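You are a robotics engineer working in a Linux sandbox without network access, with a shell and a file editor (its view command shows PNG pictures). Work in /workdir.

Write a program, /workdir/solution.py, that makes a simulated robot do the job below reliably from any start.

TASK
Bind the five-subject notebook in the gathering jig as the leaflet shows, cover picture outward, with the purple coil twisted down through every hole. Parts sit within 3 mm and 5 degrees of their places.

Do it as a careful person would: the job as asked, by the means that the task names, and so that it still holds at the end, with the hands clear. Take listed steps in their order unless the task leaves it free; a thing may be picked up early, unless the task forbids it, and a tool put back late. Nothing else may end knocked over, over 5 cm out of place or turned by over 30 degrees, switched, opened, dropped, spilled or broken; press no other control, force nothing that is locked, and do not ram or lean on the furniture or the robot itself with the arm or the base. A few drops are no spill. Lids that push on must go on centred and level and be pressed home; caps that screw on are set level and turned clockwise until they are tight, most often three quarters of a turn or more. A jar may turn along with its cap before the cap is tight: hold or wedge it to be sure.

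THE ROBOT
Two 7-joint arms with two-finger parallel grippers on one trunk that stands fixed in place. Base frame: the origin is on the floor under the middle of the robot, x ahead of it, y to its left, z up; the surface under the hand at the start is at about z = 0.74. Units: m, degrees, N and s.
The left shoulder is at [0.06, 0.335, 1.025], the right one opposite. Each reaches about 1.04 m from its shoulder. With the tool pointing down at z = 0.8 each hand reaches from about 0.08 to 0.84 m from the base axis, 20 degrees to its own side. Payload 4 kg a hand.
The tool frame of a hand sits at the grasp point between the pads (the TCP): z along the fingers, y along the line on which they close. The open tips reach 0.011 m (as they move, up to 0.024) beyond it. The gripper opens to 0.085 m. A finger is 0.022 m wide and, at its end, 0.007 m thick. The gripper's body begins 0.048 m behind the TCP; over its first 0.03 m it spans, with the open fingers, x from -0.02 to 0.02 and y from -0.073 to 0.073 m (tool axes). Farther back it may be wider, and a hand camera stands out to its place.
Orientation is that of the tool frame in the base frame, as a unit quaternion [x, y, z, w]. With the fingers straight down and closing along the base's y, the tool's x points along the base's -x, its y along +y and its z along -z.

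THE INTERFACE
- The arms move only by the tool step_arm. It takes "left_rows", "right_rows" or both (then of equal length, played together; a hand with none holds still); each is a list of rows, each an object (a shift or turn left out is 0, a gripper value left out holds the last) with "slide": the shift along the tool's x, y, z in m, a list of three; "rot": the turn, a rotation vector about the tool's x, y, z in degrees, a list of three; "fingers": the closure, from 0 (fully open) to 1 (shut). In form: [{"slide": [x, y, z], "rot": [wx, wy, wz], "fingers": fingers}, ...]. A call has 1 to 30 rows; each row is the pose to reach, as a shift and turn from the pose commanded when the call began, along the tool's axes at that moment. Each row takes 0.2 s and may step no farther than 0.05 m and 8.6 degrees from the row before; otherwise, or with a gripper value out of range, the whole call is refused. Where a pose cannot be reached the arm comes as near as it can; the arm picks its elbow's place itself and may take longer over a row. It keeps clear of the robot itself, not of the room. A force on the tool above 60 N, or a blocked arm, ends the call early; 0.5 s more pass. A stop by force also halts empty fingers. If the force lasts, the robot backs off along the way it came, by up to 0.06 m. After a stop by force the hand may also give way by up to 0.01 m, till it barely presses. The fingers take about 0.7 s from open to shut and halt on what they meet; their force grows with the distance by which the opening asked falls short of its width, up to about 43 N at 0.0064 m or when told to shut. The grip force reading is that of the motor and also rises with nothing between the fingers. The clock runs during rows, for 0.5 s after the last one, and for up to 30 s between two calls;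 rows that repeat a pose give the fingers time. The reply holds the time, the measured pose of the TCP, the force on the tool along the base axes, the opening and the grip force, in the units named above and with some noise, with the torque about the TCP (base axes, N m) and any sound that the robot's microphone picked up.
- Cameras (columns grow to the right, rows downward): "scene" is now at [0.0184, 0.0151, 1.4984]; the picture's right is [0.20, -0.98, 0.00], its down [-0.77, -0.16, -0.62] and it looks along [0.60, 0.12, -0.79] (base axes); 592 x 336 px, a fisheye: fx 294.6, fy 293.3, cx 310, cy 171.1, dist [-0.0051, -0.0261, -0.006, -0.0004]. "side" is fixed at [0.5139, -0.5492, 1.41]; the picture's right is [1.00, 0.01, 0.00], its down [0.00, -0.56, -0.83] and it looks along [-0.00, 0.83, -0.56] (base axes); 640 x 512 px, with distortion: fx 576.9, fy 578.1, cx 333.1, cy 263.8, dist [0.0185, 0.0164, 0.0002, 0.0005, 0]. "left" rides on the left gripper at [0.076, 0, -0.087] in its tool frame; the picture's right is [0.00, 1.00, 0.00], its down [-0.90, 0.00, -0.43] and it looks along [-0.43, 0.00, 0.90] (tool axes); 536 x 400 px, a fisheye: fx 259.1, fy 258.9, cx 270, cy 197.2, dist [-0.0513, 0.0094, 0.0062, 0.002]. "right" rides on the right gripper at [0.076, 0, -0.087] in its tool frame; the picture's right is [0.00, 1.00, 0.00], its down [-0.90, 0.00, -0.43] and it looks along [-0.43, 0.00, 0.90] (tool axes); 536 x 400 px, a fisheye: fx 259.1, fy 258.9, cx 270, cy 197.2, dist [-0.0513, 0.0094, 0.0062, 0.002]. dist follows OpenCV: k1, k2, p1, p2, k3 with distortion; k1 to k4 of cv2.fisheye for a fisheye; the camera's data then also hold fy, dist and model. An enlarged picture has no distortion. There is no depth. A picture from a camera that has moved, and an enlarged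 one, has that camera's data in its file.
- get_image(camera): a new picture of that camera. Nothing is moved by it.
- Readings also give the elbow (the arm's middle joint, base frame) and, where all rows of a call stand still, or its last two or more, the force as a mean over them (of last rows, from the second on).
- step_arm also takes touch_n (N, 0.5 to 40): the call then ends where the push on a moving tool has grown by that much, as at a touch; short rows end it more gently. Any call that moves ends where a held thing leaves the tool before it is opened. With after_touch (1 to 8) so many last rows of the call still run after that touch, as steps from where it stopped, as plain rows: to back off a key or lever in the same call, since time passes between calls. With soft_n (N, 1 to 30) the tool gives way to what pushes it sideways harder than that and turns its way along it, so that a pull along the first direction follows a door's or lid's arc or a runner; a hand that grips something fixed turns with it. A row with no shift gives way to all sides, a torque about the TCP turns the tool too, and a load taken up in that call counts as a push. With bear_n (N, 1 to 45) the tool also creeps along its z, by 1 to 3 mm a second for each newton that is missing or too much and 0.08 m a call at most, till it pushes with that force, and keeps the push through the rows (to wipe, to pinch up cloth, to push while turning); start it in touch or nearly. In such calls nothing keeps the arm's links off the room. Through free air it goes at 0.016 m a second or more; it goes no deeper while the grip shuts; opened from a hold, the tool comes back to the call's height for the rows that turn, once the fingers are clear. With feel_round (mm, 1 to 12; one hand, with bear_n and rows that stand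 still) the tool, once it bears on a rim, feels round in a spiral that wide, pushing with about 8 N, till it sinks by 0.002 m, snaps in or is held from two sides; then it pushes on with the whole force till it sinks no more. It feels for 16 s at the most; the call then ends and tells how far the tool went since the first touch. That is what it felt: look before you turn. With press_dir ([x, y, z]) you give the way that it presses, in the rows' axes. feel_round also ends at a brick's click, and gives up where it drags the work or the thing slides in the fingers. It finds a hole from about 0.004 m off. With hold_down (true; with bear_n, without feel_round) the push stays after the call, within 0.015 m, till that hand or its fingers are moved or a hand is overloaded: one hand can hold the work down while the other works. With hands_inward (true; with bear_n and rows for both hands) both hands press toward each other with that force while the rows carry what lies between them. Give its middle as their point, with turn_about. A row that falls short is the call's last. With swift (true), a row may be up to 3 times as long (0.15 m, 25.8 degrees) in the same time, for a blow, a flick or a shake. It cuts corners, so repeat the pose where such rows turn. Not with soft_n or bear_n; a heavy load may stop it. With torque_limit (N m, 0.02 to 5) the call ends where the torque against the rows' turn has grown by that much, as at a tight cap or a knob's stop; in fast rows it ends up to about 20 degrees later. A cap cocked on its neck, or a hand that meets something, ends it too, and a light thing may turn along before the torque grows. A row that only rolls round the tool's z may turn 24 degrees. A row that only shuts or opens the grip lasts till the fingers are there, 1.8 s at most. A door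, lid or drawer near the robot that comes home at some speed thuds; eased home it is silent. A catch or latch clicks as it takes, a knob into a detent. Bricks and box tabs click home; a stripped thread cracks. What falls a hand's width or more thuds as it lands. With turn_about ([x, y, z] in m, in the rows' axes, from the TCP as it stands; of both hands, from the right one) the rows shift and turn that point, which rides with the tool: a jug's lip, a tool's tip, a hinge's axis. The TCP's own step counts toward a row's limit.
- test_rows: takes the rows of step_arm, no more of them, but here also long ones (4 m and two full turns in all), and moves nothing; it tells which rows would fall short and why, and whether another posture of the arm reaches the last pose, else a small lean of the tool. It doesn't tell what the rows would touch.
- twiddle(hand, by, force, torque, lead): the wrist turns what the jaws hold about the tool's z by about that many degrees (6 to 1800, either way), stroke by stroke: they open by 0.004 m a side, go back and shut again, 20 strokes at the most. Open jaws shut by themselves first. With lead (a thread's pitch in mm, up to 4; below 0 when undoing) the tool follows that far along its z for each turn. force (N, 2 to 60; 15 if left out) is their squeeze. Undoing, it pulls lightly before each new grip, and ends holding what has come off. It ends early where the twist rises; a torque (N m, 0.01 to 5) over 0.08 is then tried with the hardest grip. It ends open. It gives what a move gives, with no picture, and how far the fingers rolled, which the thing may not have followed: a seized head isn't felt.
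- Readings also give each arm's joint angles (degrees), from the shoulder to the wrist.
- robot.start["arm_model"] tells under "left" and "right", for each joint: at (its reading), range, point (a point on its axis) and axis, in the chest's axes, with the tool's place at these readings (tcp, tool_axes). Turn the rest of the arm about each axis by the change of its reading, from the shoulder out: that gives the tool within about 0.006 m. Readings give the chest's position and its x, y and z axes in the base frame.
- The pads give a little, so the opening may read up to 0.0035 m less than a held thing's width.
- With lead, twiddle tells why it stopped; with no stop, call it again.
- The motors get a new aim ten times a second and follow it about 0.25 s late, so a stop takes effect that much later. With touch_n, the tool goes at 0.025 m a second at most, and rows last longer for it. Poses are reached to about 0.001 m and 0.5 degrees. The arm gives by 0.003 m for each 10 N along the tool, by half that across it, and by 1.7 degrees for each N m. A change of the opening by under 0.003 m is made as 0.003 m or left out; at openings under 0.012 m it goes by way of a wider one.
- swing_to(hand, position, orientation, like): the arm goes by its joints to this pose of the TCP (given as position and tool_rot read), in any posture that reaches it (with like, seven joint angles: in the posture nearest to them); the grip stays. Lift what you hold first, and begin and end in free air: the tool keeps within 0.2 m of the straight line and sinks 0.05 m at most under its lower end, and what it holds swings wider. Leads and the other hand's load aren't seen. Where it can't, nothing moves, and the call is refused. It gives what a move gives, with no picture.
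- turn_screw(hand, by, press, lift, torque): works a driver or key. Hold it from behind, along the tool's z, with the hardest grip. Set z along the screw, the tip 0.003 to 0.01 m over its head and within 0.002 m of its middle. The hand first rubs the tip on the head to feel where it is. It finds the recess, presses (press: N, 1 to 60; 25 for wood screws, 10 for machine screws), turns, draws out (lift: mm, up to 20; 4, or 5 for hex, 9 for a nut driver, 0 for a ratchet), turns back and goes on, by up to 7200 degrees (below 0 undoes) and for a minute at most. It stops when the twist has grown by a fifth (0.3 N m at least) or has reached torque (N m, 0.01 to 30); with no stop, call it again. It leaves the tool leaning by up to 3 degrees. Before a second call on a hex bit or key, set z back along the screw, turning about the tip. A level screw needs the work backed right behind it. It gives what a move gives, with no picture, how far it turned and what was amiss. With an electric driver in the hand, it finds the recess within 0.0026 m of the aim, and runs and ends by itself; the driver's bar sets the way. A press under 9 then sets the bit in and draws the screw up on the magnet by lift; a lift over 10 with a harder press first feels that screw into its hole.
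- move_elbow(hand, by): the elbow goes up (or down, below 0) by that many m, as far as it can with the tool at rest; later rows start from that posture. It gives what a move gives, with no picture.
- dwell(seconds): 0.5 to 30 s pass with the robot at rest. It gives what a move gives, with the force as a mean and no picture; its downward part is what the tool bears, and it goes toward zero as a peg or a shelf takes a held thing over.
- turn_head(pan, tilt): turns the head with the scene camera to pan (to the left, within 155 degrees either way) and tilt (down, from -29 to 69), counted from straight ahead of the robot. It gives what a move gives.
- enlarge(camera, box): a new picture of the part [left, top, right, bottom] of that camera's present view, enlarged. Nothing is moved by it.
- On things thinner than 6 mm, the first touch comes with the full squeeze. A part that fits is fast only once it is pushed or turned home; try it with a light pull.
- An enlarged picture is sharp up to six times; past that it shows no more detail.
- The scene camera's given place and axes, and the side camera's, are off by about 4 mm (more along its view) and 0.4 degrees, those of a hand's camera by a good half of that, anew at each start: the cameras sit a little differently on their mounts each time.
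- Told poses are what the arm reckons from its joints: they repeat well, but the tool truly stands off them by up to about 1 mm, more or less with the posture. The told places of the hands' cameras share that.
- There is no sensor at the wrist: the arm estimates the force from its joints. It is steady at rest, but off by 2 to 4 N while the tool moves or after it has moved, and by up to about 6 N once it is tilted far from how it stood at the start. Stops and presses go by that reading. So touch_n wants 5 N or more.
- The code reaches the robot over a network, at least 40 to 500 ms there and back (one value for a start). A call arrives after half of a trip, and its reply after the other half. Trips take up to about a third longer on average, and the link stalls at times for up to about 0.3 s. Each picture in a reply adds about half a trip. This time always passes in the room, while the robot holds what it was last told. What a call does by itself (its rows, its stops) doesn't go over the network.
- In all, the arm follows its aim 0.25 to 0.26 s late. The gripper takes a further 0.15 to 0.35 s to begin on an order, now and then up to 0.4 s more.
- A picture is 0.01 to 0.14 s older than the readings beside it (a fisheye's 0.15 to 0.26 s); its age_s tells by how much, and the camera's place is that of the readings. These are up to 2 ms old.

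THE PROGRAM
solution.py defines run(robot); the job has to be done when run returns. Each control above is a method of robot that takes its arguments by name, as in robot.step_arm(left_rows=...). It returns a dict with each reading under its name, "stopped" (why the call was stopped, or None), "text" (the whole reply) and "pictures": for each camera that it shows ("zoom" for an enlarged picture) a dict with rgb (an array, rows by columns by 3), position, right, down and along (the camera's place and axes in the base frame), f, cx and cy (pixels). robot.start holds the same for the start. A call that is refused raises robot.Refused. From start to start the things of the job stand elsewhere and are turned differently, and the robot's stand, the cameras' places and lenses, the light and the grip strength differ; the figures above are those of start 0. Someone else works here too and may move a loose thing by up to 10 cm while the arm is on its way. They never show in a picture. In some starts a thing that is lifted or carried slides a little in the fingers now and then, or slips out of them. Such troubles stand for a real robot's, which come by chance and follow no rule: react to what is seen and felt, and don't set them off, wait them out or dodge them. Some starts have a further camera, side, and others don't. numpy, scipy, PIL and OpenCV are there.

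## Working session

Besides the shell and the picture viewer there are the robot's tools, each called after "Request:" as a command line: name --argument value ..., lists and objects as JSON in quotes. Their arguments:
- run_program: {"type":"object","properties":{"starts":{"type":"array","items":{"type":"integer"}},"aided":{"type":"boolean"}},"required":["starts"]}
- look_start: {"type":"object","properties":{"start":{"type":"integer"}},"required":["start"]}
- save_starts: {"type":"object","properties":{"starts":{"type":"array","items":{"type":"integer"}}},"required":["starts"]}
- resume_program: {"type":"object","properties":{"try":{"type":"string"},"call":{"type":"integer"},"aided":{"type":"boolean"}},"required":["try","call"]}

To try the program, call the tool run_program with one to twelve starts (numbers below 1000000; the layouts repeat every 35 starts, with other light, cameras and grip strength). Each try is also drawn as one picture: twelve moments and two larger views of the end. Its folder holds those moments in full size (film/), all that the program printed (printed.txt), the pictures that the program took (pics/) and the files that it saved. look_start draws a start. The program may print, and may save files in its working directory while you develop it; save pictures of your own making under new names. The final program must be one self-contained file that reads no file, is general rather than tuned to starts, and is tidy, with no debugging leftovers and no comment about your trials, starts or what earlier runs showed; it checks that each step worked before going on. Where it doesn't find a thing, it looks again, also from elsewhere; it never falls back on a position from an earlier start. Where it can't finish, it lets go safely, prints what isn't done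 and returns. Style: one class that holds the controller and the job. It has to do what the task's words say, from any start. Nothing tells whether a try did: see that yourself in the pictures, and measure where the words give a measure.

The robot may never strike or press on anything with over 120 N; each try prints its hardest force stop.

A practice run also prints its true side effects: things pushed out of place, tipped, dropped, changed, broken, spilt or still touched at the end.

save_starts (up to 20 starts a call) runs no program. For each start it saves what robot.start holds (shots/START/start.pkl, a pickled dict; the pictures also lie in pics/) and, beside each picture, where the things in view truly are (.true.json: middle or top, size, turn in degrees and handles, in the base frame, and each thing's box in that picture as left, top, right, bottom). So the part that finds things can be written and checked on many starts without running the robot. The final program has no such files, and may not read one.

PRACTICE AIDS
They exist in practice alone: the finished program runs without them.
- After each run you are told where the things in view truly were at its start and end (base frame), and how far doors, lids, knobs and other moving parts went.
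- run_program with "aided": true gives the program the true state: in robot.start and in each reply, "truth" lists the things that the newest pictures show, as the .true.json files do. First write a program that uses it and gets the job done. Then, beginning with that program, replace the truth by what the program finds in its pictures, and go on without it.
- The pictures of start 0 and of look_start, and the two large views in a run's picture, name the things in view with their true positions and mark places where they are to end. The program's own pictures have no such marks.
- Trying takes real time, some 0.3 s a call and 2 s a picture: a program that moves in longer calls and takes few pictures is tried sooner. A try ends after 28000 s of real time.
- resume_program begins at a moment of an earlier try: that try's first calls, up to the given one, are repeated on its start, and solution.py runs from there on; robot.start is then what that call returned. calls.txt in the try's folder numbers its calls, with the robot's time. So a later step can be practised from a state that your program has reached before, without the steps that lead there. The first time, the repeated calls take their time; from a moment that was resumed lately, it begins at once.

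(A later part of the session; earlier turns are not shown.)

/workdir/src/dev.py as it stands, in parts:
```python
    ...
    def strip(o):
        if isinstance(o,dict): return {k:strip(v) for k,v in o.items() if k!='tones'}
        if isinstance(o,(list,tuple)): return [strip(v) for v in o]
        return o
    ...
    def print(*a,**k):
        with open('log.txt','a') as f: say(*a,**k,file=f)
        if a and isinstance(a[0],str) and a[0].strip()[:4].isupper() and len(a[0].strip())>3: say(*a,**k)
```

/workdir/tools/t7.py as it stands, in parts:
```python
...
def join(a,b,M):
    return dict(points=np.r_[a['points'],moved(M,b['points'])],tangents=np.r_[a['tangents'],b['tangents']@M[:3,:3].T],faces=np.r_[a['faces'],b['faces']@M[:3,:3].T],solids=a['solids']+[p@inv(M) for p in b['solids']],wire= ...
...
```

Request:
run_program --starts '[39,40,41,42,44,45,46,47,48,50,52,54]' --aided true

```text
start 39: the program ran to its end; ended at 1369 s after 744 calls; force stops 0; side effects: none; picture: runs/033_start39/film.png
truly, at the start (base frame, m): back board middle [0.632, -0.105, 0.829], turned -93.0 degrees; punched section middle [0.716, 0.315, 0.829], turned -107.0 degrees; punched section middle [0.756, -0.111, 0.829], turned -93.0 degrees; punched section middle [0.598, 0.352, 0.829], turned -107.0 degrees; punched section middle [0.57, -0.102, 0.829], turned -93.0 degrees; punched section middle [0.694, -0.108, 0.829], turned -93.0 degrees; front cover middle [0.657, 0.334, 0.829], turned -108.0 degrees; short binding coil middle [0.525, 0.375, 0.837], turned -108.0 degrees; collating rack middle [0.618, 0.346, 0.78], turned -107.0 degrees; sample board middle [0.513, -0.228, 0.755], turned -90.0 degrees; sample board middle [0.513, -0.31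, 0.755], turned -90.0 degrees; drying rack middle [0.591, -0.31, 0.747], turned -90.0 degrees; sample board middle [0.513, -0.392, 0.755], turned -91.0 degrees; collating rack middle [0.653, -0.106, 0.77], turned -93.0 degrees; sample board middle [0.669, -0.228, 0.755], turned -91.0 degrees; sample board middle [0.669, -0.31, 0.755], turned -89.0 degrees
truly, at the end (base frame, m): back board middle [0.62, 0.14, 0.843], turned -90.0 degrees; punched section middle [0.618, 0.139, 0.843], turned -90.0 degrees; punched section middle [0.616, 0.14, 0.844], turned -90.0 degrees; punched section middle [0.613, 0.14, 0.844], turned -90.0 degrees; punched section middle [0.611, 0.139, 0.845], turned -90.0 degrees; punched section middle [0.608, 0.139, 0.845], turned -90.0 degrees; front cover middle [0.606, 0.14, 0.845], turned -90.0 degrees; short binding coil middle [0.614, 0.196, 0.844], turned -90.0 degrees; collating rack middle [0.618, 0.346, 0.78], turned -108.0 degrees; collating rack middle [0.653, -0.106, 0.77], turned -93.0 degrees; leaflet middle [0.904, 0.218, 0.873], turned -93.0 degrees; sample board middle [0.513, -0.228, 0.755], turned -90.0 degrees; sample board middle [0.669, -0.228, 0.755], turned -91.0 degrees
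BACK -1726.7999999999788 32.40000000000051 0.00030096478316666523
BACK -1963.199999999975 25.2000000000005 0.0008828634581253722
BACK -3512.399999999956 25.2000000000005 0.0022444262923357983
T b(-1.1 1.1 -0.5|0 80) p(-3.0 0.1 -0.8|0 80) p(-5.2 1.1 -0.2|0 80) p(-8.1 1.1 -0.7|0 80) p(-10.3 0.1 -0.1|0 80) p(-13.2 0.1 -0.6|0 80) f(-15.2 1.1 -0.9|0 80) s(-7.2 57.1 -0.5|0 80)

start 40: the program ran to its end; ended at 1399 s after 786 calls; force stops 0; side effects: none; picture: runs/033_start40/film.png
truly, at the start (base frame, m): back board middle [0.567, 0.05, 0.829], turned -74.0 degrees; punched section middle [0.714, 0.475, 0.829], turned -82.0 degrees; punched section middle [0.686, 0.084, 0.829], turned -74.0 degrees; punched section middle [0.591, 0.456, 0.829], turned -82.0 degrees; punched section middle [0.507, 0.033, 0.829], turned -74.0 degrees; punched section middle [0.626, 0.067, 0.829], turned -74.0 degrees; front cover middle [0.653, 0.466, 0.829], turned -82.0 degrees; short binding coil middle [0.516, 0.445, 0.837], turned -82.0 degrees; sample board middle [0.513, -0.128, 0.755], turned -90.0 degrees; sample board middle [0.513, -0.21, 0.755], turned -90.0 degrees; collating rack middle [0.587, 0.056, 0.77], turned -74.0 degrees; drying rack middle [0.591, -0.21, 0.747], turned -90.0 degrees; sample board middle [0.513, -0.292, 0.755], turned -91.0 degrees; sample board middle [0.669, -0.128, 0.755], turned -91.0 degrees
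truly, at the end (base frame, m): back board middle [0.62, 0.24, 0.843], turned -90.0 degrees; punched section middle [0.618, 0.24, 0.843], turned -90.0 degrees; punched section middle [0.615, 0.239, 0.844], turned -90.0 degrees; punched section middle [0.613, 0.239, 0.844], turned -90.0 degrees; punched section middle [0.61, 0.239, 0.845], turned -90.0 degrees; punched section middle [0.608, 0.24, 0.845], turned -90.0 degrees; front cover middle [0.606, 0.241, 0.846], turned -90.0 degrees; short binding coil middle [0.613, 0.297, 0.844], turned -83.0 degrees; collating rack middle [0.587, 0.056, 0.77], turned -74.0 degrees; collating rack middle [0.612, 0.46, 0.78], turned -82.0 degrees; leaflet middle [0.877, 0.121, 0.873], turned -81.0 degrees; sample board middle [0.513, -0.128, 0.755], turned -90.0 degrees; sample board middle [0.669, -0.128, 0.755], turned -91.0 degrees
AGAIN tamp
BACK -1329.5999999999822 54.000000000000526 0.00033069726444915476
BACK -1359.5999999999797 111.60000000000058 -5.1299996415194737e-05
BACK -1720.7999999999752 61.200000000000536 2.1689684147004333e-05
BACK -2443.1999999999657 57.600000000000534 0.00048705962525982604
BACK -4118.399999999947 61.200000000000536 0.002086506622961035
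T b(-1.1 1.1 -0.5|0 80) p(-3.0 1.1 -0.8|0 80) p(-6.2 0.1 -0.4|0 80) p(-8.1 0.1 -0.7|0 80) p(-11.3 0.1 -0.2|0 80) p(-13.2 1.1 -0.6|0 80) f(-15.4 2.1 0.0|0 80) s(-8.1 58.1 -0.7|7 79)

start 41: the program ran to its end; ended at 1408 s after 765 calls; force stops 0; side effects: none; picture: runs/033_start41/film.png
truly, at the start (base frame, m): back board middle [0.565, -0.041, 0.829], turned -82.0 degrees; punched section middle [0.619, 0.389, 0.829], turned -81.0 degrees; punched section middle [0.688, -0.024, 0.829], turned -82.0 degrees; punched section middle [0.497, 0.369, 0.829], turned -81.0 degrees; punched section middle [0.504, -0.05, 0.829], turned -82.0 degrees; punched section middle [0.627, -0.032, 0.829], turned -82.0 degrees; front cover middle [0.559, 0.379, 0.829], turned -81.0 degrees; short binding coil middle [0.422, 0.357, 0.837], turned -81.0 degrees; sample board middle [0.463, -0.178, 0.755], turned -90.0 degrees; collating rack middle [0.518, 0.372, 0.78], turned -81.0 degrees; sample board middle [0.463, -0.26, 0.755], turned -90.0 degrees; collating rack middle [0.586, -0.038, 0.77], turned -82.0 degrees
truly, at the end (base frame, m): back board middle [0.57, 0.19, 0.843], turned -90.0 degrees; punched section middle [0.568, 0.189, 0.843], turned -90.0 degrees; punched section middle [0.566, 0.189, 0.844], turned -90.0 degrees; punched section middle [0.563, 0.189, 0.844], turned -90.0 degrees; punched section middle [0.561, 0.189, 0.845], turned -90.0 degrees; punched section middle [0.558, 0.189, 0.845], turned -90.0 degrees; front cover middle [0.556, 0.19, 0.845], turned -90.0 degrees; short binding coil middle [0.563, 0.246, 0.844], turned -93.0 degrees; collating rack middle [0.517, 0.372, 0.78], turned -81.0 degrees; collating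 rack middle [0.586, -0.038, 0.77], turned -82.0 degrees; leaflet middle [0.854, 0.163, 0.873], turned -97.0 degrees; sample board middle [0.463, -0.178, 0.755], turned -90.0 degrees; sample board middle [0.619, -0.178, 0.755], turned -91.0 degrees
LOST pink
BACK -527.999999999993 61.200000000000536 0.0005679222891645335
BACK -526.7999999999915 57.600000000000534 0.000749231093513181
BACK -1719.5999999999767 39.60000000000051 0.000700215025079158
BACK -4119.599999999947 61.200000000000536 0.0016890389489053125
T b(-1.1 1.1 -0.5|0 80) p(-3.0 0.1 -0.8|0 80) p(-5.2 0.1 -0.2|0 80) p(-8.1 0.1 -0.7|0 80) p(-10.3 0.1 -0.1|0 80) p(-13.2 0.1 -0.6|0 80) f(-15.2 1.1 -0.9|0 80) s(-8.1 57.1 -0.7|-3 80)

start 42: the program ran to its end; ended at 1310 s after 776 calls; force stops 0; side effects: none; picture: runs/033_start42/film.png
truly, at the start (base frame, m): back board middle [0.483, -0.037, 0.829], turned -89.0 degrees; punched section middle [0.69, 0.301, 0.829], turned -102.0 degrees; punched section middle [0.607, -0.035, 0.829], turned -89.0 degrees; punched section middle [0.569, 0.327, 0.829], turned -102.0 degrees; punched section middle [0.421, -0.037, 0.829], turned -89.0 degrees; punched section middle [0.545, -0.036, 0.829], turned -89.0 degrees; front cover middle [0.63, 0.314, 0.829], turned -102.0 degrees; short binding coil middle [0.494, 0.342, 0.837], turned -102.0 degrees; collating rack middle [0.504, -0.036, 0.77], turned -89.0 degrees; sample board middle [0.463, -0.228, 0.755], turned -90.0 degrees; collating rack middle [0.59, 0.322, 0.78], turned -102.0 degrees; sample board middle [0.463, -0.31, 0.755], turned -90.0 degrees; sample board middle [0.619, -0.228, 0.755], turned -91.0 degrees; drying rack middle [0.541, -0.31, 0.747], turned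 -90.0 degrees; sample board middle [0.619, -0.31, 0.755], turned -89.0 degrees; sample board middle [0.463, -0.392, 0.755], turned -91.0 degrees
truly, at the end (base frame, m): back board middle [0.57, 0.14, 0.843], turned -90.0 degrees; punched section middle [0.568, 0.14, 0.843], turned -90.0 degrees; punched section middle [0.566, 0.139, 0.844], turned -90.0 degrees; punched section middle [0.563, 0.139, 0.844], turned -90.0 degrees; punched section middle [0.561, 0.139, 0.845], turned -90.0 degrees; punched section middle [0.558, 0.139, 0.845], turned -90.0 degrees; front cover middle [0.556, 0.14, 0.845], turned -90.0 degrees; short binding coil middle [0.563, 0.198, 0.843], turned -100.0 degrees; collating rack middle [0.504, -0.036, 0.77], turned -89.0 degrees; collating rack middle [0.588, 0.323, 0.78], turned -102.0 degrees; leaflet middle [0.865, 0.056, 0.873], turned -95.0 degrees; sample board middle [0.463, -0.228, 0.755], turned -90.0 degrees; sample board middle [0.619, -0.228, 0.755], turned -91.0 degrees
BACK -148.79999999999666 82.80000000000055 -6.012240176427363e-05
BACK -532.7999999999929 32.40000000000051 0.0014909300260466675
BACK -527.9999999999909 61.200000000000536 0.0007886920665741488
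BACK -526.7999999999895 57.600000000000534 0.0005658471511859997
BACK -1708.7999999999747 36.00000000000051 0.0009658264697263014
BACK -1708.7999999999738 28.800000000000505 0.0008894710536766008
BACK -1715.999999999973 25.2000000000005 0.0005447642717763949
BACK -1708.799999999972 25.2000000000005 0.0001913500769873776
BACK -4115.999999999944 61.200000000000536 0.0010204216132713572
T b(-1.1 1.1 -0.5|0 80) p(-3.0 1.1 -0.8|0 80) p(-5.2 0.1 -0.2|0 80) p(-8.1 0.1 -0.7|0 80) p(-10.3 0.1 -0.1|0 80) p(-13.2 0.1 -0.6|0 80) f(-15.2 1.1 -0.9|0 80) s(-8.0 59.1 -1.7|-10 80)

start 44: the program ran to its end; ended at 1302 s after 739 calls; force stops 0; side effects: none; picture: runs/033_start44/film.png
truly, at the start (base frame, m): back board middle [0.571, 0.011, 0.829], turned -81.0 degrees; punched section middle [0.665, 0.439, 0.829], turned -105.0 degrees; punched section middle [0.693, 0.03, 0.829], turned -81.0 degrees; punched section middle [0.546, 0.472, 0.829], turned -105.0 degrees; punched section middle [0.509, 0.002, 0.829], turned -81.0 degrees; punched section middle [0.632, 0.021, 0.829], turned -81.0 degrees; front cover middle [0.606, 0.456, 0.829], turned -105.0 degrees; short binding coil middle [0.472, 0.491, 0.837], turned -105.0 degrees; sample board middle [0.463, -0.128, 0.755], turned -90.0 degrees; sample board middle [0.463, -0.21, 0.755], turned -90.0 degrees; drying rack middle [0.541, -0.21, 0.747], turned -90.0 degrees; sample board middle [0.619, -0.128, 0.755], turned -91.0 degrees; sample board middle [0.463, -0.292, 0.755], turned -91.0 degrees; collating rack middle [0.592, 0.014, 0.77], turned -81.0 degrees; sample board middle [0.619, -0.21, 0.755], turned -89.0 degrees; sample board middle [0.619, -0.292, 0.755], turned -91.0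 degrees
truly, at the end (base frame, m): back board middle [0.57, 0.239, 0.843], turned -90.0 degrees; punched section middle [0.568, 0.239, 0.843], turned -90.0 degrees; punched section middle [0.565, 0.239, 0.844], turned -90.0 degrees; punched section middle [0.563, 0.239, 0.844], turned -90.0 degrees; punched section middle [0.56, 0.24, 0.845], turned -90.0 degrees; punched section middle [0.558, 0.239, 0.845], turned -90.0 degrees; front cover middle [0.556, 0.24, 0.846], turned -90.0 degrees; short binding coil middle [0.563, 0.297, 0.843], turned -98.0 degrees; collating rack middle [0.565, 0.467, 0.78], turned -105.0 degrees; collating rack middle [0.592, 0.014, 0.77], turned -81.0 degrees; leaflet middle [0.869, 0.353, 0.873], turned -94.0 degrees; sample board middle [0.463, -0.128, 0.755], turned -90.0 degrees; sample board middle [0.619, -0.128, 0.755], turned -91.0 degrees
BACK -1970.399999999976 46.80000000000052 0.003259310326336881
BACK -2054.3999999999733 25.2000000000005 0.0006474145531910259
BACK -4123.199999999949 57.600000000000534 0.0010587803948458698
T b(-1.1 0.1 -0.5|0 80) p(-3.0 0.1 -0.8|0 80) p(-6.2 0.1 -0.4|0 80) p(-8.1 0.1 -0.7|0 80) p(-11.3 1.1 -0.2|0 80) p(-13.2 0.1 -0.6|0 80) f(-15.4 1.1 0.0|0 80) s(-8.0 58.1 -1.7|-8 80)

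start 45: the program ran to its end; ended at 1334 s after 772 calls; force stops 0; side effects: none; picture: runs/033_start45/film.png
truly, at the start (base frame, m): back board middle [0.555, -0.065, 0.829], turned -82.0 degrees; punched section middle [0.737, 0.319, 0.829], turned -100.0 degrees; punched section middle [0.677, -0.047, 0.829], turned -82.0 degrees; punched section middle [0.615, 0.341, 0.829], turned -100.0 degrees; punched section middle [0.493, -0.074, 0.829], turned -82.0 degrees; punched section middle [0.616, -0.056, 0.829], turned -82.0 degrees; front cover middle [0.676, 0.33, 0.829], turned -100.0 degrees; short binding coil middle [0.54, 0.355, 0.837], turned -100.0 degrees; sample board middle [0.513, -0.228, 0.755], turned -90.0 degrees; collating rack middle [0.576, -0.062, 0.77], turned -82.0 degrees; sample board middle [0.513, -0.31, 0.755], turned -90.0 degrees; sample board middle [0.669, -0.228, 0.755], turned -91.0 degrees; drying rack middle [0.591, -0.31, 0.747], turned -90.0 degrees; sample board middle [0.513, -0.392, 0.755], turned -91.0 degrees; sample board middle [0.669, -0.31, 0.755], turned -89.0 degrees
truly, at the end (base frame, m): back board middle [0.62, 0.141, 0.843], turned -90.0 degrees; punched section middle [0.618, 0.14, 0.843], turned -90.0 degrees; punched section middle [0.615, 0.139, 0.844], turned -90.0 degrees; punched section middle [0.613, 0.139, 0.844], turned -90.0 degrees; punched section middle [0.611, 0.139, 0.845], turned -90.0 degrees; punched section middle [0.608, 0.14, 0.845], turned -90.0 degrees; front cover middle [0.606, 0.14, 0.845], turned -90.0 degrees; short binding coil middle [0.613, 0.197, 0.844], turned -81.0 degrees; collating rack middle [0.576, -0.062, 0.77], turned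 -82.0 degrees; collating rack middle [0.636, 0.337, 0.78], turned -100.0 degrees; leaflet middle [0.911, 0.113, 0.873], turned -97.0 degrees; sample board middle [0.513, -0.228, 0.755], turned -90.0 degrees; sample board middle [0.669, -0.228, 0.755], turned -91.0 degrees
BACK -173.9999999999962 54.000000000000526 -0.00016587369106623527
BACK -141.5999999999952 32.40000000000051 -0.0004834457355228771
BACK -1726.7999999999763 39.60000000000051 0.0003131648198602839
BACK -1723.1999999999753 25.2000000000005 -0.0002817717356291922
BACK -1959.5999999999717 46.80000000000052 0.0009264004937075771
BACK -2407.1999999999653 28.800000000000505 0.0014307135173409755
BACK -4133.999999999945 43.200000000000514 0.0008049033148162358
T b(-1.1 2.1 -0.5|0 80) p(-3.0 1.1 -0.8|0 80) p(-6.2 0.1 -0.4|0 80) p(-8.1 0.1 -0.7|0 80) p(-10.3 0.1 -0.1|0 80) p(-13.2 1.1 -0.6|0 80) f(-15.2 1.1 -0.9|0 80) s(-8.1 58.1 -0.7|9 80)

start 46: the program ran to its end; ended at 167 s after 76 calls; force stops 0; side effects: none; picture: runs/033_start46/film.png
truly, at the start (base frame, m): back board middle [0.62, -0.02, 0.829], turned -63.0 degrees; punched section middle [0.753, 0.354, 0.829], turned -111.0 degrees; punched section middle [0.73, 0.037, 0.829], turned -63.0 degrees; punched section middle [0.638, 0.398, 0.829], turned -111.0 degrees; punched section middle [0.564, -0.048, 0.829], turned -63.0 degrees; punched section middle [0.675, 0.008, 0.829], turned -63.0 degrees; front cover middle [0.696, 0.376, 0.829], turned -111.0 degrees; short binding coil middle [0.567, 0.425, 0.837], turned -111.0 degrees; sample board middle [0.563, -0.178, 0.755], turned -90.0 degrees; sample board middle [0.563, -0.26, 0.755], turned -90.0 degrees; sample board middle [0.563, -0.342, 0.755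], turned -91.0 degrees; drying rack middle [0.641, -0.26, 0.747], turned -90.0 degrees; collating rack middle [0.638, -0.01, 0.77], turned -63.0 degrees; sample board middle [0.719, -0.178, 0.755], turned -91.0 degrees; sample board middle [0.719, -0.26, 0.755], turned -89.0 degrees
truly, at the end (base frame, m): back board middle [0.668, 0.191, 0.843], turned -90.0 degrees; punched section middle [0.666, 0.191, 0.844], turned -90.0 degrees; punched section middle [0.73, 0.037, 0.829], turned -63.0 degrees; punched section middle [0.638, 0.398, 0.829], turned -111.0 degrees; punched section middle [0.564, -0.048, 0.829], turned -63.0 degrees; punched section middle [0.675, 0.008, 0.829], turned -63.0 degrees; front cover middle [0.696, 0.376, 0.829], turned -111.0 degrees; short binding coil middle [0.567, 0.425, 0.837], turned -111.0 degrees; collating rack middle [0.638, -0.01, 0.77], turned -63.0 degrees; collating rack middle [0.657, 0.391, 0.78], turned -111.0 degrees; leaflet middle [0.941, 0.172, 0.873], turned -91.0 degrees; back cover middle [0.533, -0.47, 0.774], turned 180.0 degrees; sample board middle [0.563, -0.342, 0.755], turned -91.0 degrees; sample board middle [0.563, -0.26, 0.755], turned -90.0 degrees; cover rest middle [0.533, -0.47, 0.747], turned -90.0 degrees
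SETBACK the left arm has no free way 166.8
T b(-3.0 2.1 -0.8|0 76) p(-5.2 2.1 -0.2|0 76)

start 47: the program ran to its end; ended at 418 s after 192 calls; force stops 0; side effects: none; picture: runs/033_start47/film.png
truly, at the start (base frame, m): back board middle [0.599, -0.074, 0.829], turned -106.0 degrees; punched section middle [0.76, 0.318, 0.829], turned -105.0 degrees; punched section middle [0.718, -0.108, 0.829], turned -106.0 degrees; punched section middle [0.641, 0.351, 0.829], turned -105.0 degrees; punched section middle [0.539, -0.057, 0.829], turned -106.0 degrees; punched section middle [0.659, -0.091, 0.829], turned -106.0 degrees; front cover middle [0.701, 0.335, 0.829], turned -105.0 degrees; short binding coil middle [0.568, 0.371, 0.837], turned -105.0 degrees; sample board middle [0.563, -0.228, 0.755], turned -90.0 degrees; collating rack middle [0.619, -0.08, 0.77], turned -106.0 degrees; sample board middle [0.563, -0.31, 0.755], turned -90.0 degrees; sample board middle [0.563, -0.392, 0.755], turned -91.0 degrees; drying rack middle [0.641, -0.31, 0.747], turned -90.0 degrees
truly, at the end (base frame, m): back board middle [0.67, 0.139, 0.843], turned -90.0 degrees; punched section middle [0.668, 0.14, 0.843], turned -90.0 degrees; punched section middle [0.666, 0.141, 0.844], turned -90.0 degrees; punched section middle [0.663, 0.141, 0.844], turned -90.0 degrees; punched section middle [0.661, 0.149, 0.845], turned -90.0 degrees; punched section middle [0.659, 0.14, 0.845], turned -90.0 degrees; front cover middle [0.663, 0.345, 0.829], turned -106.0 degrees; short binding coil middle [0.529, 0.383, 0.837], turned -106.0 degrees; collating rack middle [0.623, 0.356, 0.78], turned -106.0 degrees; collating rack middle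 [0.619, -0.078, 0.77], turned -106.0 degrees; leaflet middle [0.973, 0.248, 0.873], turned -85.0 degrees; sample board middle [0.563, -0.31, 0.755], turned -90.0 degrees; sample board middle [0.563, -0.392, 0.755], turned -91.0 degrees
DRAWN 0.0179
DRAWN 0.0358
SETBACK the left arm has no free way 416.4
T b(-1.1 0.1 -0.5|0 80) p(-3.0 1.1 -0.8|0 80) p(-5.2 2.1 -0.2|0 80) p(-8.1 2.1 -0.7|0 80) p(-10.3 10.1 -0.1|0 80) p(-12.2 1.1 -0.4|0 80) f(-5.5 206.1 -15.5|-16 78)

start 48: the program ran to its end; ended at 1752 s after 786 calls; force stops 0; side effects: none; picture: runs/033_start48/film.png
truly, at the start (base frame, m): back board middle [0.564, 0.053, 0.829], turned -69.0 degrees; punched section middle [0.685, 0.463, 0.829], turned -83.0 degrees; punched section middle [0.68, 0.098, 0.829], turned -69.0 degrees; punched section middle [0.562, 0.448, 0.829], turned -83.0 degrees; punched section middle [0.506, 0.031, 0.829], turned -69.0 degrees; punched section middle [0.622, 0.076, 0.829], turned -69.0 degrees; front cover middle [0.624, 0.455, 0.829], turned -83.0 degrees; short binding coil middle [0.487, 0.439, 0.837], turned -83.0 degrees; sample board middle [0.463, -0.128, 0.755], turned -90.0 degrees; sample board middle [0.463, -0.21, 0.755], turned -90.0 degrees; sample board middle [0.619, -0.128, 0.755], turned -91.0 degrees; drying rack middle [0.541, -0.21, 0.747], turned -90.0 degrees; collating rack middle [0.584, 0.061, 0.77], turned -69.0 degrees; sample board middle [0.619, -0.21, 0.755], turned -89.0 degrees; sample board middle [0.463, -0.292, 0.755], turned -91.0 degrees; collating rack middle [0.583, 0.45, 0.78], turned -83.0 degrees
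truly, at the end (base frame, m): back board middle [0.57, 0.24, 0.843], turned -90.0 degrees; punched section middle [0.568, 0.239, 0.843], turned -90.0 degrees; punched section middle [0.566, 0.239, 0.844], turned -90.0 degrees; punched section middle [0.563, 0.239, 0.844], turned -90.0 degrees; punched section middle [0.561, 0.239, 0.845], turned -90.0 degrees; punched section middle [0.558, 0.239, 0.845], turned -90.0 degrees; front cover middle [0.556, 0.241, 0.846], turned -90.0 degrees; short binding coil middle [0.563, 0.296, 0.844], turned -86.0 degrees; collating rack middle [0.584, 0.061, 0.77], turned -69.0 degrees; collating rack middle [0.583, 0.45, 0.78], turned -83.0 degrees; leaflet middle [0.848, 0.255, 0.873], turned -89.0 degrees; sample board middle [0.463, -0.128, 0.755], turned -90.0 degrees; sample board middle [0.619, -0.128, 0.755], turned -91.0 degrees
AGAIN tamp
AGAIN tamp
BACK -3527.9999999999563 61.200000000000536 -0.00019551036108330166
BACK -4136.399999999949 43.200000000000514 0.0015462481467515003
T b(-1.1 1.1 -0.5|0 80) p(-3.0 0.1 -0.8|0 80) p(-5.2 0.1 -0.2|0 80) p(-8.1 0.1 -0.7|0 80) p(-10.3 0.1 -0.1|0 80) p(-13.2 0.1 -0.6|0 80) f(-15.4 2.1 0.0|0 80) s(-8.1 57.1 -0.7|4 80)

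start 50: the program ran to its end; ended at 207 s after 87 calls; force stops 0; side effects: none; picture: runs/033_start50/film.png
truly, at the start (base frame, m): back board middle [0.565, -0.031, 0.829], turned -71.0 degrees; punched section middle [0.667, 0.408, 0.829], turned -75.0 degrees; punched section middle [0.681, 0.01, 0.829], turned -71.0 degrees; punched section middle [0.547, 0.377, 0.829], turned -75.0 degrees; punched section middle [0.506, -0.052, 0.829], turned -71.0 degrees; punched section middle [0.623, -0.011, 0.829], turned -71.0 degrees; front cover middle [0.608, 0.392, 0.829], turned -75.0 degrees; short binding coil middle [0.474, 0.357, 0.837], turned -76.0 degrees; sample board middle [0.463, -0.178, 0.755], turned -90.0 degrees; collating rack middle [0.585, -0.024, 0.77], turned -71.0 degrees; sample board middle [0.463, -0.26, 0.755], turned -90.0 degrees; sample board middle [0.619, -0.178, 0.755], turned -91.0 degrees; collating rack middle [0.568, 0.382, 0.78], turned -75.0 degrees; drying rack middle [0.541, -0.26, 0.747], turned -90.0 degrees; sample board middle [0.619, -0.26, 0.755], turned -89.0 degrees; sample board middle [0.463, -0.342, 0.755], turned -91.0 degrees
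truly, at the end (base frame, m): back board middle [0.569, 0.191, 0.843], turned -90.0 degrees; punched section middle [0.566, 0.192, 0.844], turned -90.0 degrees; punched section middle [0.681, 0.01, 0.829], turned -71.0 degrees; punched section middle [0.547, 0.377, 0.829], turned -75.0 degrees; punched section middle [0.506, -0.052, 0.829], turned -71.0 degrees; punched section middle [0.623, -0.011, 0.829], turned -71.0 degrees; front cover middle [0.608, 0.392, 0.829], turned -75.0 degrees; short binding coil middle [0.474, 0.357, 0.837], turned -76.0 degrees; collating rack middle [0.585, -0.024, 0.77], turned -71.0 degrees; leaflet middle [0.87, 0.192, 0.873], turned -88.0 degrees; sample board middle [0.619, -0.178, 0.755], turned -91.0 degrees; sample board middle [0.463, -0.342, 0.755], turned -91.0 degrees; sample board middle [0.463, -0.26, 0.755], turned -90.0 degrees; back cover middle [0.433, -0.47, 0.774], turned 180.0 degrees; sample board middle [0.619, -0.26, 0.755], turned -89.0 degrees; cover rest middle [0.433, -0.47, 0.747], turned -90.0 degrees
SETBACK the blue sheet is not in its rack 201.2
T b(-2.1 2.1 -0.7|0 77) p(-5.2 3.1 -0.2|0 77)

start 52: the program ran to its end; ended at 1364 s after 756 calls; force stops 0; side effects: none; picture: runs/033_start52/film.png
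truly, at the start (base frame, m): back board middle [0.595, 0.027, 0.829], turned -101.0 degrees; punched section middle [0.712, 0.404, 0.829], turned -100.0 degrees; punched section middle [0.716, 0.003, 0.829], turned -101.0 degrees; punched section middle [0.59, 0.425, 0.829], turned -100.0 degrees; punched section middle [0.533, 0.038, 0.829], turned -101.0 degrees; punched section middle [0.655, 0.015, 0.829], turned -101.0 degrees; front cover middle [0.652, 0.415, 0.829], turned -100.0 degrees; short binding coil middle [0.516, 0.439, 0.837], turned -100.0 degrees; sample board middle [0.563, -0.178, 0.755], turned -90.0 degrees; collating rack middle [0.611, 0.422, 0.78], turned -100.0 degrees; sample board middle [0.563, -0.26, 0.755], turned -90.0 degrees; collating rack middle [0.615, 0.023, 0.77], turned -101.0 degrees; drying rack middle [0.641, -0.26, 0.747], turned -90.0 degrees; sample board middle [0.563, -0.342, 0.755], turned -91.0 degrees; sample board middle [0.719, -0.178, 0.755], turned -91.0 degrees; sample board middle [0.719, -0.26, 0.755], turned -89.0 degrees
truly, at the end (base frame, m): back board middle [0.67, 0.19, 0.843], turned -90.0 degrees; punched section middle [0.668, 0.189, 0.843], turned -90.0 degrees; punched section middle [0.666, 0.19, 0.844], turned -90.0 degrees; punched section middle [0.663, 0.19, 0.844], turned -89.0 degrees; punched section middle [0.66, 0.189, 0.845], turned -89.0 degrees; punched section middle [0.658, 0.189, 0.845], turned -89.0 degrees; front cover middle [0.656, 0.19, 0.846], turned -89.0 degrees; short binding coil middle [0.663, 0.247, 0.844], turned -73.0 degrees; collating rack middle [0.615, 0.023, 0.77], turned -101.0 degrees; collating rack middle [0.611, 0.422, 0.78], turned -100.0 degrees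; leaflet middle [0.95, 0.235, 0.873], turned -96.0 degrees; sample board middle [0.563, -0.178, 0.755], turned -90.0 degrees; sample board middle [0.719, -0.178, 0.755], turned -91.0 degrees
BACK -148.79999999999663 79.20000000000056 0.0004984820061229193
BACK -1343.9999999999789 230.4000000000007 0.0015912735480825462
BACK -1720.7999999999752 68.40000000000055 0.0011977026740988487
BACK -2399.9999999999673 36.00000000000051 0.003105543190029736
BACK -4143.599999999946 32.40000000000051 0.0025381115166234897
T b(-1.1 1.1 -0.5|0 80) p(-3.0 0.1 -0.8|0 80) p(-5.2 1.1 -0.2|0 80) p(-8.1 1.1 -0.7|1 80) p(-11.3 0.1 -0.2|1 80) p(-13.2 0.1 -0.6|1 80) f(-15.4 1.1 0.0|1 80) s(-8.1 58.1 -0.7|17 80)

start 54: the program ran to its end; ended at 606 s after 290 calls; force stops 0; side effects: none; picture: runs/033_start54/film.png
truly, at the start (base frame, m): back board middle [0.627, -0.059, 0.829], turned -75.0 degrees; punched section middle [0.752, 0.382, 0.829], turned -85.0 degrees; punched section middle [0.747, -0.028, 0.829], turned -75.0 degrees; punched section middle [0.629, 0.372, 0.829], turned -85.0 degrees; punched section middle [0.567, -0.075, 0.829], turned -75.0 degrees; punched section middle [0.687, -0.044, 0.829], turned -75.0 degrees; front cover middle [0.691, 0.377, 0.829], turned -85.0 degrees; short binding coil middle [0.553, 0.366, 0.837], turned -85.0 degrees; sample board middle [0.513, -0.228, 0.755], turned -90.0 degrees; sample board middle [0.513, -0.31, 0.755], turned -90.0 degrees; drying rack middle [0.591, -0.31, 0.747], turned -90.0 degrees; sample board middle [0.669, -0.228, 0.755], turned -91.0 degrees; sample board middle [0.513, -0.392, 0.755], turned -91.0 degrees; sample board middle [0.669, -0.31, 0.755], turned -89.0 degrees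; collating rack middle [0.647, -0.054, 0.77], turned -75.0 degrees; sample board middle [0.669, -0.392, 0.755], turned -91.0 degrees
truly, at the end (base frame, m): back board middle [0.62, 0.146, 0.843], turned -90.0 degrees; punched section middle [0.618, 0.145, 0.843], turned -90.0 degrees; punched section middle [0.616, 0.139, 0.844], turned -90.0 degrees; punched section middle [0.613, 0.139, 0.844], turned -90.0 degrees; punched section middle [0.611, 0.139, 0.845], turned -90.0 degrees; punched section middle [0.608, 0.139, 0.845], turned -90.0 degrees; front cover middle [0.606, 0.139, 0.845], turned -90.0 degrees; short binding coil middle [0.538, 0.365, 0.837], turned -85.0 degrees; collating rack middle [0.635, 0.373, 0.78], turned -85.0 degrees; collating rack middle [0.647, -0.054, 0.77], turned -76.0 degrees; leaflet middle [0.908, 0.198, 0.873], turned -89.0 degrees; sample board middle [0.513, -0.31, 0.755], turned -90.0 degrees; sample board middle [0.513, -0.392, 0.755], turned -91.0 degrees; sample board middle [0.513, -0.228, 0.755], turned -90.0 degrees; back cover middle [0.483, -0.52, 0.774], turned 180.0 degrees; cover rest middle [0.483, -0.52, 0.747], turned -90.0 degrees
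DRAWN 0.0171
LOST white
AGAIN tamp
AGAIN tamp
AGAIN tamp
AGAIN tamp
SETBACK the stack could not be squared 605.9
T b(-1.1 7.1 -0.5|0 80) p(-3.0 6.1 -0.8|0 80) p(-5.2 0.1 -0.2|0 80) p(-8.1 0.1 -0.7|0 80) p(-10.3 0.1 -0.1|0 80) p(-13.2 0.1 -0.6|0 80) f(-15.2 0.1 -0.9|0 80)
```

```bash
cd /workdir/runs; for s in 46 47 50; do echo == $s; grep -v '\[n0' 033_start$s/log.txt | tail -12 | cut -c1-200; done; echo; grep -v '\[n0' 033_start54/log.txt | grep -A22 '^tamp [0-9]' | cut -c1-200;  grep -A1 'LOST' 033_start{41,54}/log.txt | cut -c1-260
```

```text
== 46
plan green left -15 1 45 [  3.  36.   4.  68.   7.  53. -75.]
 find green left rack [ 0.41  2.26 -0.03] 0.66 sheet [ 0.14  0.43  0.04  0.2  -0.19 -0.14] 0.83 True
 find green left rack [-0.21 -0.61 -0.07] 0.63 sheet [ 0.21  0.36 -0.07  0.02 -0.14 -0.02] 0.76 True
shut l 150.7 [0.7502, 0.3501, 0.9147] F [1.7, -0.5, -2.2] T [0.12, 0.35, 0.23] w 0.0023 j7 -72.7 
 held [-1.63 -0.02 -0.72 -0.54 -0.03  0.34] 0.86
in 0.0 l 161.9 [0.6649, 0.1869, 0.9304] F [0.4, -1.3, -4.9] T [0.38, 0.18, 0.08] w 0.0023 j7 -104.7 
 stack [-0.33  3.56  0.25  0.77  1.12  1.2 ] 0.69 [ 0.29  0.03 -0.01]
   T b(-3.0 2.1 -0.8|0 76) p(-5.2 2.1 -0.2|0 76)
 find blue None rack [ 0.53 -0.23 -0.02] 0.79 sheet [ 0.09 -0.05 -0.01 -0.01 -0.19  0.06] 0.73 True
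plan blue left 22 -1 15 [ 15.  50.  -6.  42. -10.  73.  46.]
SETBACK the left arm has no free way 166.8
saved end 166.8
== 47
 find white left rack [-0.12  0.23 -0.06] 0.81 sheet [ 0.27 -0.44  0.08  0.01  0.07 -0.21] 0.93 True
shut l 395.1 [0.6617, -0.0755, 0.9085] F [1.7, -0.8, 2.0] T [0.17, 0.24, -0.24] w 0.0024 j7 88.3 
 held [ 1.93  0.06 -1.29 -0.15 -1.82 -1.55] 0.52
in 56.0 l 404.3 [0.6675, 0.1574, 1.003] F [0.0, -1.6, 0.0] T [0.15, 0.09, 0.03] w 0.0024 j7 97.5 stopped in row 5 (left hand): the force on the tool changed by as much as was asked; the commanded pose
 held [ 1.29  0.04 -0.78  0.38 -0.52 -0.79] 0.63
in 0.0 l 411.8 [0.6638, 0.157, 0.9454] F [0.2, -2.0, -1.4] T [-0.04, -0.06, 0.02] w 0.0024 j7 101.0 
 stack [ 0.07  1.21  0.15  0.19 -0.58  0.11] 0.93 [-0.03  0.   -0.01]
   T b(-1.1 0.1 -0.5|0 80) p(-3.0 1.1 -0.8|0 80) p(-5.2 2.1 -0.2|0 80) p(-8.1 2.1 -0.7|0 80) p(-10.3 10.1 -0.1|0 80) p(-12.2 1.1 -0.4|0 80) f(-5.5 206.1 -15.5|-16 78)
 find cover None rack [ 2.15 -0.26 -0.22] 0.56 sheet [-0.02  0.56 -0.01  0.14  0.85  0.29] 0.56 True
plan cover right -60 1 15 [ 26.  62. -32.  49. -24.  27.  61.]
SETBACK the left arm has no free way 416.4
saved end 416.4
== 50
 stack [-0.42  3.41 -0.05  0.66  0.89  1.07] 0.66 [ 0.08 -0.02  0.  ]
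   T b(-2.1 2.1 -0.7|0 77) p(-5.2 3.1 -0.2|0 77)
 find blue None rack [ 2.31 -0.37 -0.05] 0.77 sheet [-0.01  0.18  0.01  0.   -0.22 -0.4 ] 0.77 True
plan blue left 22 -1 15 [ 16.  45.  -7.  51. -12.  70.  53.]
 find blue left rack [-0.42 -2.7   0.05] 0.40 sheet [ 0.37  1.91  0.03  0.07  0.31 -0.42] 0.68 True
search right 0.64 [587.1  -24.91 740.     0.     0.    21.  ]
 find blue left rack [ 1.15 -2.42  0.17] 0.36 sheet [ 0.13  1.24  0.05  0.06 -0.07 -0.36] 0.68 True
search right 0.65 [586.94 -24.75 740.     0.     0.    21.  ]
 find blue left rack [ 1.17 -2.48  0.14] 0.36 sheet [ 0.12  1.38  0.05  0.06 -0.06 -0.33] 0.68 True
search right 0.65 [586.92 -24.74 740.     0.     0.    21.  ]
SETBACK the blue sheet is not in its rack 201.2
saved end 201.2

tamp 25 1
   T b(-1.1 1.1 -0.5|0 80) p(-3.0 0.1 -0.8|0 80) p(-6.2 0.1 -0.4|0 80) p(-8.1 0.1 -0.7|0 80) p(-10.3 0.1 -0.1|0 80) p(-13.2 0.1 -0.6|0 80) f(-15.4 1.1 0.0|0 80)
tamp at 0.63 0.73
   T b(-1.1 2.1 -0.5|0 80) p(-3.0 1.1 -0.8|0 80) p(-5.2 0.1 -0.2|0 80) p(-8.1 0.1 -0.7|0 80) p(-10.3 0.1 -0.1|0 80) p(-13.2 0.1 -0.6|0 80) f(-15.2 1.1 -0.9|0 80)
tamp at 0.63 0.63
   T b(-1.1 2.1 -0.5|0 80) p(-3.0 1.1 -0.8|0 80) p(-5.2 0.1 -0.2|0 80) p(-8.1 0.1 -0.7|0 80) p(-10.3 0.1 -0.1|0 80) p(-13.2 0.1 -0.6|0 80) f(-15.2 0.1 -0.9|0 80)
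edge [2.2 3.6] [0.64 0.62] 0.009
AGAIN tamp
tamp at 0.43 0.93
   T b(-1.1 2.1 -0.5|-1 80) p(-3.0 0.1 -0.8|-1 80) p(-6.2 0.1 -0.4|-1 80) p(-8.1 0.1 -0.7|-1 80) p(-10.3 0.1 -0.1|-1 80) p(-13.2 0.1 -0.6|-1 80) f(-15.4 0.1 0.0|0 80)
tamp at 0.43 0.83
   T b(-1.1 0.1 -0.5|0 80) p(-3.0 0.1 -0.8|0 80) p(-6.2 0.1 -0.4|0 80) p(-8.1 0.1 -0.7|0 80) p(-10.3 0.1 -0.1|0 80) p(-13.2 0.1 -0.6|0 80) f(-15.2 0.1 -0.9|0 80)
tamp at 0.43 0.83
   T b(-1.1 0.1 -0.5|0 80) p(-3.0 0.1 -0.8|0 80) p(-6.2 0.1 -0.4|0 80) p(-8.1 0.1 -0.7|0 80) p(-10.3 0.1 -0.1|0 80) p(-13.2 0.1 -0.6|0 80) f(-15.2 0.1 -0.9|0 80)
edge [2.] [0.7] 0.009
AGAIN tamp
tamp at 0.23 0.73
   T b(-1.1 0.1 -0.5|0 80) p(-3.0 0.1 -0.8|0 80) p(-6.2 0.1 -0.4|0 80) p(-8.1 0.1 -0.7|0 80) p(-10.3 0.1 -0.1|0 80) p(-13.2 0.1 -0.6|0 80) f(-15.2 0.1 -0.9|0 80)
tamp at 0.23 0.73
   T b(-1.1 2.1 -0.5|0 80) p(-3.0 0.1 -0.8|0 80) p(-5.2 0.1 -0.2|0 80) p(-8.1 0.1 -0.7|0 80) p(-10.3 0.1 -0.1|0 80) p(-13.2 0.1 -0.6|0 80) f(-15.2 0.1 -0.9|0 80)
tamp at 0.23 0.53
   T b(-1.1 2.1 -0.5|0 80) p(-3.0 0.1 -0.8|0 80) p(-5.2 0.1 -0.2|0 80) p(-8.1 0.1 -0.7|0 80) p(-10.3 0.1 -0.1|0 80) p(-13.2 0.1 -0.6|0 80) f(-15.2 0.1 -0.9|0 80)
edge [2.2 3. ] [0.7  0.63] 0.009
033_start41/log.txt:LOST pink
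033_start41/log.txt-lost l 246.8 [0.5023, 0.3681, 0.9644] F [0.1, 2.0, 0.9] T [-0.46, 0.05, 0.1] w 0.0 j7 -93.2 stopped in row 7 (left hand): the held thing left the tool; the commanded pose is now the measured one
--
033_start54/log.txt:LOST white
033_start54/log.txt-lost l 318.1 [0.671, -0.0423, 0.9674] F [0.4, -2.1, 0.1] T [0.48, -0.16, 0.16] w 0.0 j7 -129.7 stopped in row 7 (left hand): the held thing left the tool; the commanded pose is now the measured one
```

```bash
cd /workdir/runs; for s in 39 40 41 42 44 45 48 52 54; do echo == $s; grep '^tune' 033_start$s/log.txt | cut -c1-150;  grep -v '\[n0' 033_start$s/log.txt | python3 -c "
import sys,re
on=0
for l in sys.stdin:
    if l.startswith('tamp') and not on: on=1; print(l.strip(), end=' ;')
    if l.startswith('   T'): last=' '.join(m[1][:-2] for m in re.findall(r'\((\S+) (\S+) ',l))
    if not on: continue
    if l.startswith('   T'): print('['+last+']',end=' ')
    if l.startswith('tamp at'): print(l[7:].strip(),end=' ')
    if l.startswith('edge'): print(l.strip())
    if l.startswith('saved'): break
"; done; grep -A1 '^edge' 033_start54/log.txt | grep n0
```

```text
== 39
tune left 4 [608.89 142.   739.48  -0.04   0.03  -0.08] [-0.52  1.84  0.16  0.21  0.05 -0.14] 0.81
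tune right 4 [607.1  141.98 740.52  -0.07   0.04  -0.01] [-0.74 -0.27  1.44  0.    0.16  0.09] 0.74
tamp 25 1 ;[1 0 0 0 0 1 2] 0.23 0.64 [1 0 0 0 0 1 2] 0.23 0.02 [1 0 0 0 0 0 0] edge [1.] [0.83] 0.015
== 40
tune left 4 [607.07 241.55 741.11   0.01   0.04   0.01] [-0.34 -0.44 -1.52  0.02  0.12  0.08] 0.87
tune right 4 [609.22 241.17 740.24  -0.     0.02  -0.11] [-1.79 -0.25  1.35  0.03  0.02  0.2 ] 0.8
tamp 25 1 ;[1 1 0 0 0 0 5] 0.25 0.75 [1 1 0 0 0 0 5] 0.25 0.45 [1 1 0 0 0 0 27] edge [26.4] [0.7] 0.012
0.05 0.35 [1 0 0 0 0 0 6] 0.05 0.55 [0 0 0 0 0 0 6] 0.05 0.35 [0 0 0 0 0 0 0] edge [-1.] [0.67] 0.011
== 41
tune left 4 [558.13 191.7  740.4   -0.03   0.06   0.11] [-0.28  0.79  1.33  0.11  0.04  0.12] 0.82
tune right 4 [558.22 192.   739.47   0.02   0.06  -0.12] [ 0.35 -0.28  0.1  -0.   -0.02 -0.1 ] 0.83
tamp 25 1 ;[0 0 0 0 0 2 2] 0.43 0.82 [0 0 0 0 0 2 2] 0.43 0.54 [0 0 0 0 0 0 0] edge [0.4] [0.74] 0.015
== 42
tune left 4 [557.89 142.98 740.83   0.07   0.05  -0.04] [ 1.68  0.56  1.75  0.04 -0.25 -0.06] 0.81
tune right 4 [557.82 143.41 739.79   0.08  -0.01   0.01] [-0.35 -1.13 -0.59 -0.03  0.09 -0.1 ] 0.86
tamp 25 1 ;[1 0 0 0 0 3 4] -0.17 -0.16 [0 0 0 0 0 3 4] -0.17 -0.17 [0 0 0 0 0 0 0] edge [0.2] [0.68] 0.01
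== 44
tune left 4 [558.34 241.58 741.29  -0.01   0.02   0.02] [-0.61  1.78  4.68  0.09 -0.01 -0.09] 0.84
tune right 4 [558.68 242.94 738.99   0.07  -0.    -0.1 ] [-1.11  2.33  0.82  0.3   0.14  0.14] 0.84
tamp 25 1 ;[1 0 0 0 0 0 2] 0.48 0.48 [1 0 0 0 0 0 2] 0.48 -0.02 [1 0 0 0 0 0 0] edge [0.4 0.8] [0.79 0.82] 0.013
== 45
tune left 4 [607.52 142.76 741.57   0.05   0.    -0.06] [ 0.8  -0.87 -0.58 -0.14 -0.14 -0.07] 0.88
tune right 4 [606.63 142.66 739.66   0.08   0.06   0.05] [ 0.3   0.14  1.74 -0.02  0.13 -0.11] 0.82
tamp 25 1 ;[1 0 0 0 0 2 6] -0.38 -0.47 [0 0 0 0 0 2 6] -0.38 -0.58 [0 0 0 0 0 0 0] edge [1.] [0.67] 0.012
== 48
tune left 4 [559.32 244.39 741.67   0.05  -0.11   0.03] [-0.94 -1.31  1.65 -0.24 -0.01 -0.03] 0.56
tune right 4 [558.99 243.52 738.48   0.15  -0.04  -0.14] [-0.81 -0.19 -0.24 -0.1   0.01  0.04] 0.82
tamp 25 1 ;[1 0 0 0 0 0 1] -1.42 -1.92 [0 0 0 0 0 0 1] -1.42 -1.71 [0 0 0 0 0 0 1] edge [1.6] [0.74] 0.008
-1.62 -1.82 [0 0 0 0 0 0 1] -1.62 -1.72 [0 0 0 0 0 0 1] -1.62 -1.91 [0 0 0 0 0 0 2] edge [3.2] [0.74] 0.009
-1.82 -1.62 [0 0 0 0 0 0 2] -1.82 -1.92 [0 0 0 0 0 0 2] -1.82 -1.81 [0 0 0 0 0 0 0] edge [1.4] [0.7] 0.008
== 52
tune left 4 [658.42 192.11 740.69  -0.01  -0.11  -0.04] [-0.25  0.66  1.29  0.06  0.02  0.16] 0.84
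tune right 4 [657.1  189.7  740.15  -0.11   0.04  -0.15] [-0.73 -2.19  0.19 -0.24  0.08  0.09] 0.77
tamp 25 1 ;[2 0 0 0 0 0 2] 0.36 0.56 [1 0 0 0 0 0 2] 0.36 0.66 [1 0 0 0 0 0 1] edge [0.6] [0.76] 0.021
== 54
tune left 4 [608.22 141.12 741.12   0.04   0.02   0.01] [-1.08 -0.5  -0.25  0.01  0.08 -0.09] 0.82
tune right 4 [607.14 142.82 739.6    0.1    0.05   0.14] [ 1.18 -0.82  0.72 -0.12 -0.14  0.01] 0.81
tamp 25 1 ;[1 0 0 0 0 0 1] 0.63 0.73 [2 1 0 0 0 0 1] 0.63 0.63 [2 1 0 0 0 0 0] edge [2.2 3.6] [0.64 0.62] 0.009
0.43 0.93 [2 0 0 0 0 0 0] 0.43 0.83 [0 0 0 0 0 0 0] 0.43 0.83 [0 0 0 0 0 0 0] edge [2.] [0.7] 0.009
0.23 0.73 [0 0 0 0 0 0 0] 0.23 0.73 [2 0 0 0 0 0 0] 0.23 0.53 [2 0 0 0 0 0 0] edge [2.2 3. ] [0.7  0.63] 0.009
0.03 0.63 [2 0 0 0 0 0 0] 0.03 0.73 [8 7 0 0 0 0 0] 0.03 0.63 [7 6 0 0 0 0 0] edge [2.  7.6 8.4] [0.61 0.35 0.56] 0.01
   [n045 t435]
   [n046 t492]
   [n047 t549]
   [n048 t606]
```

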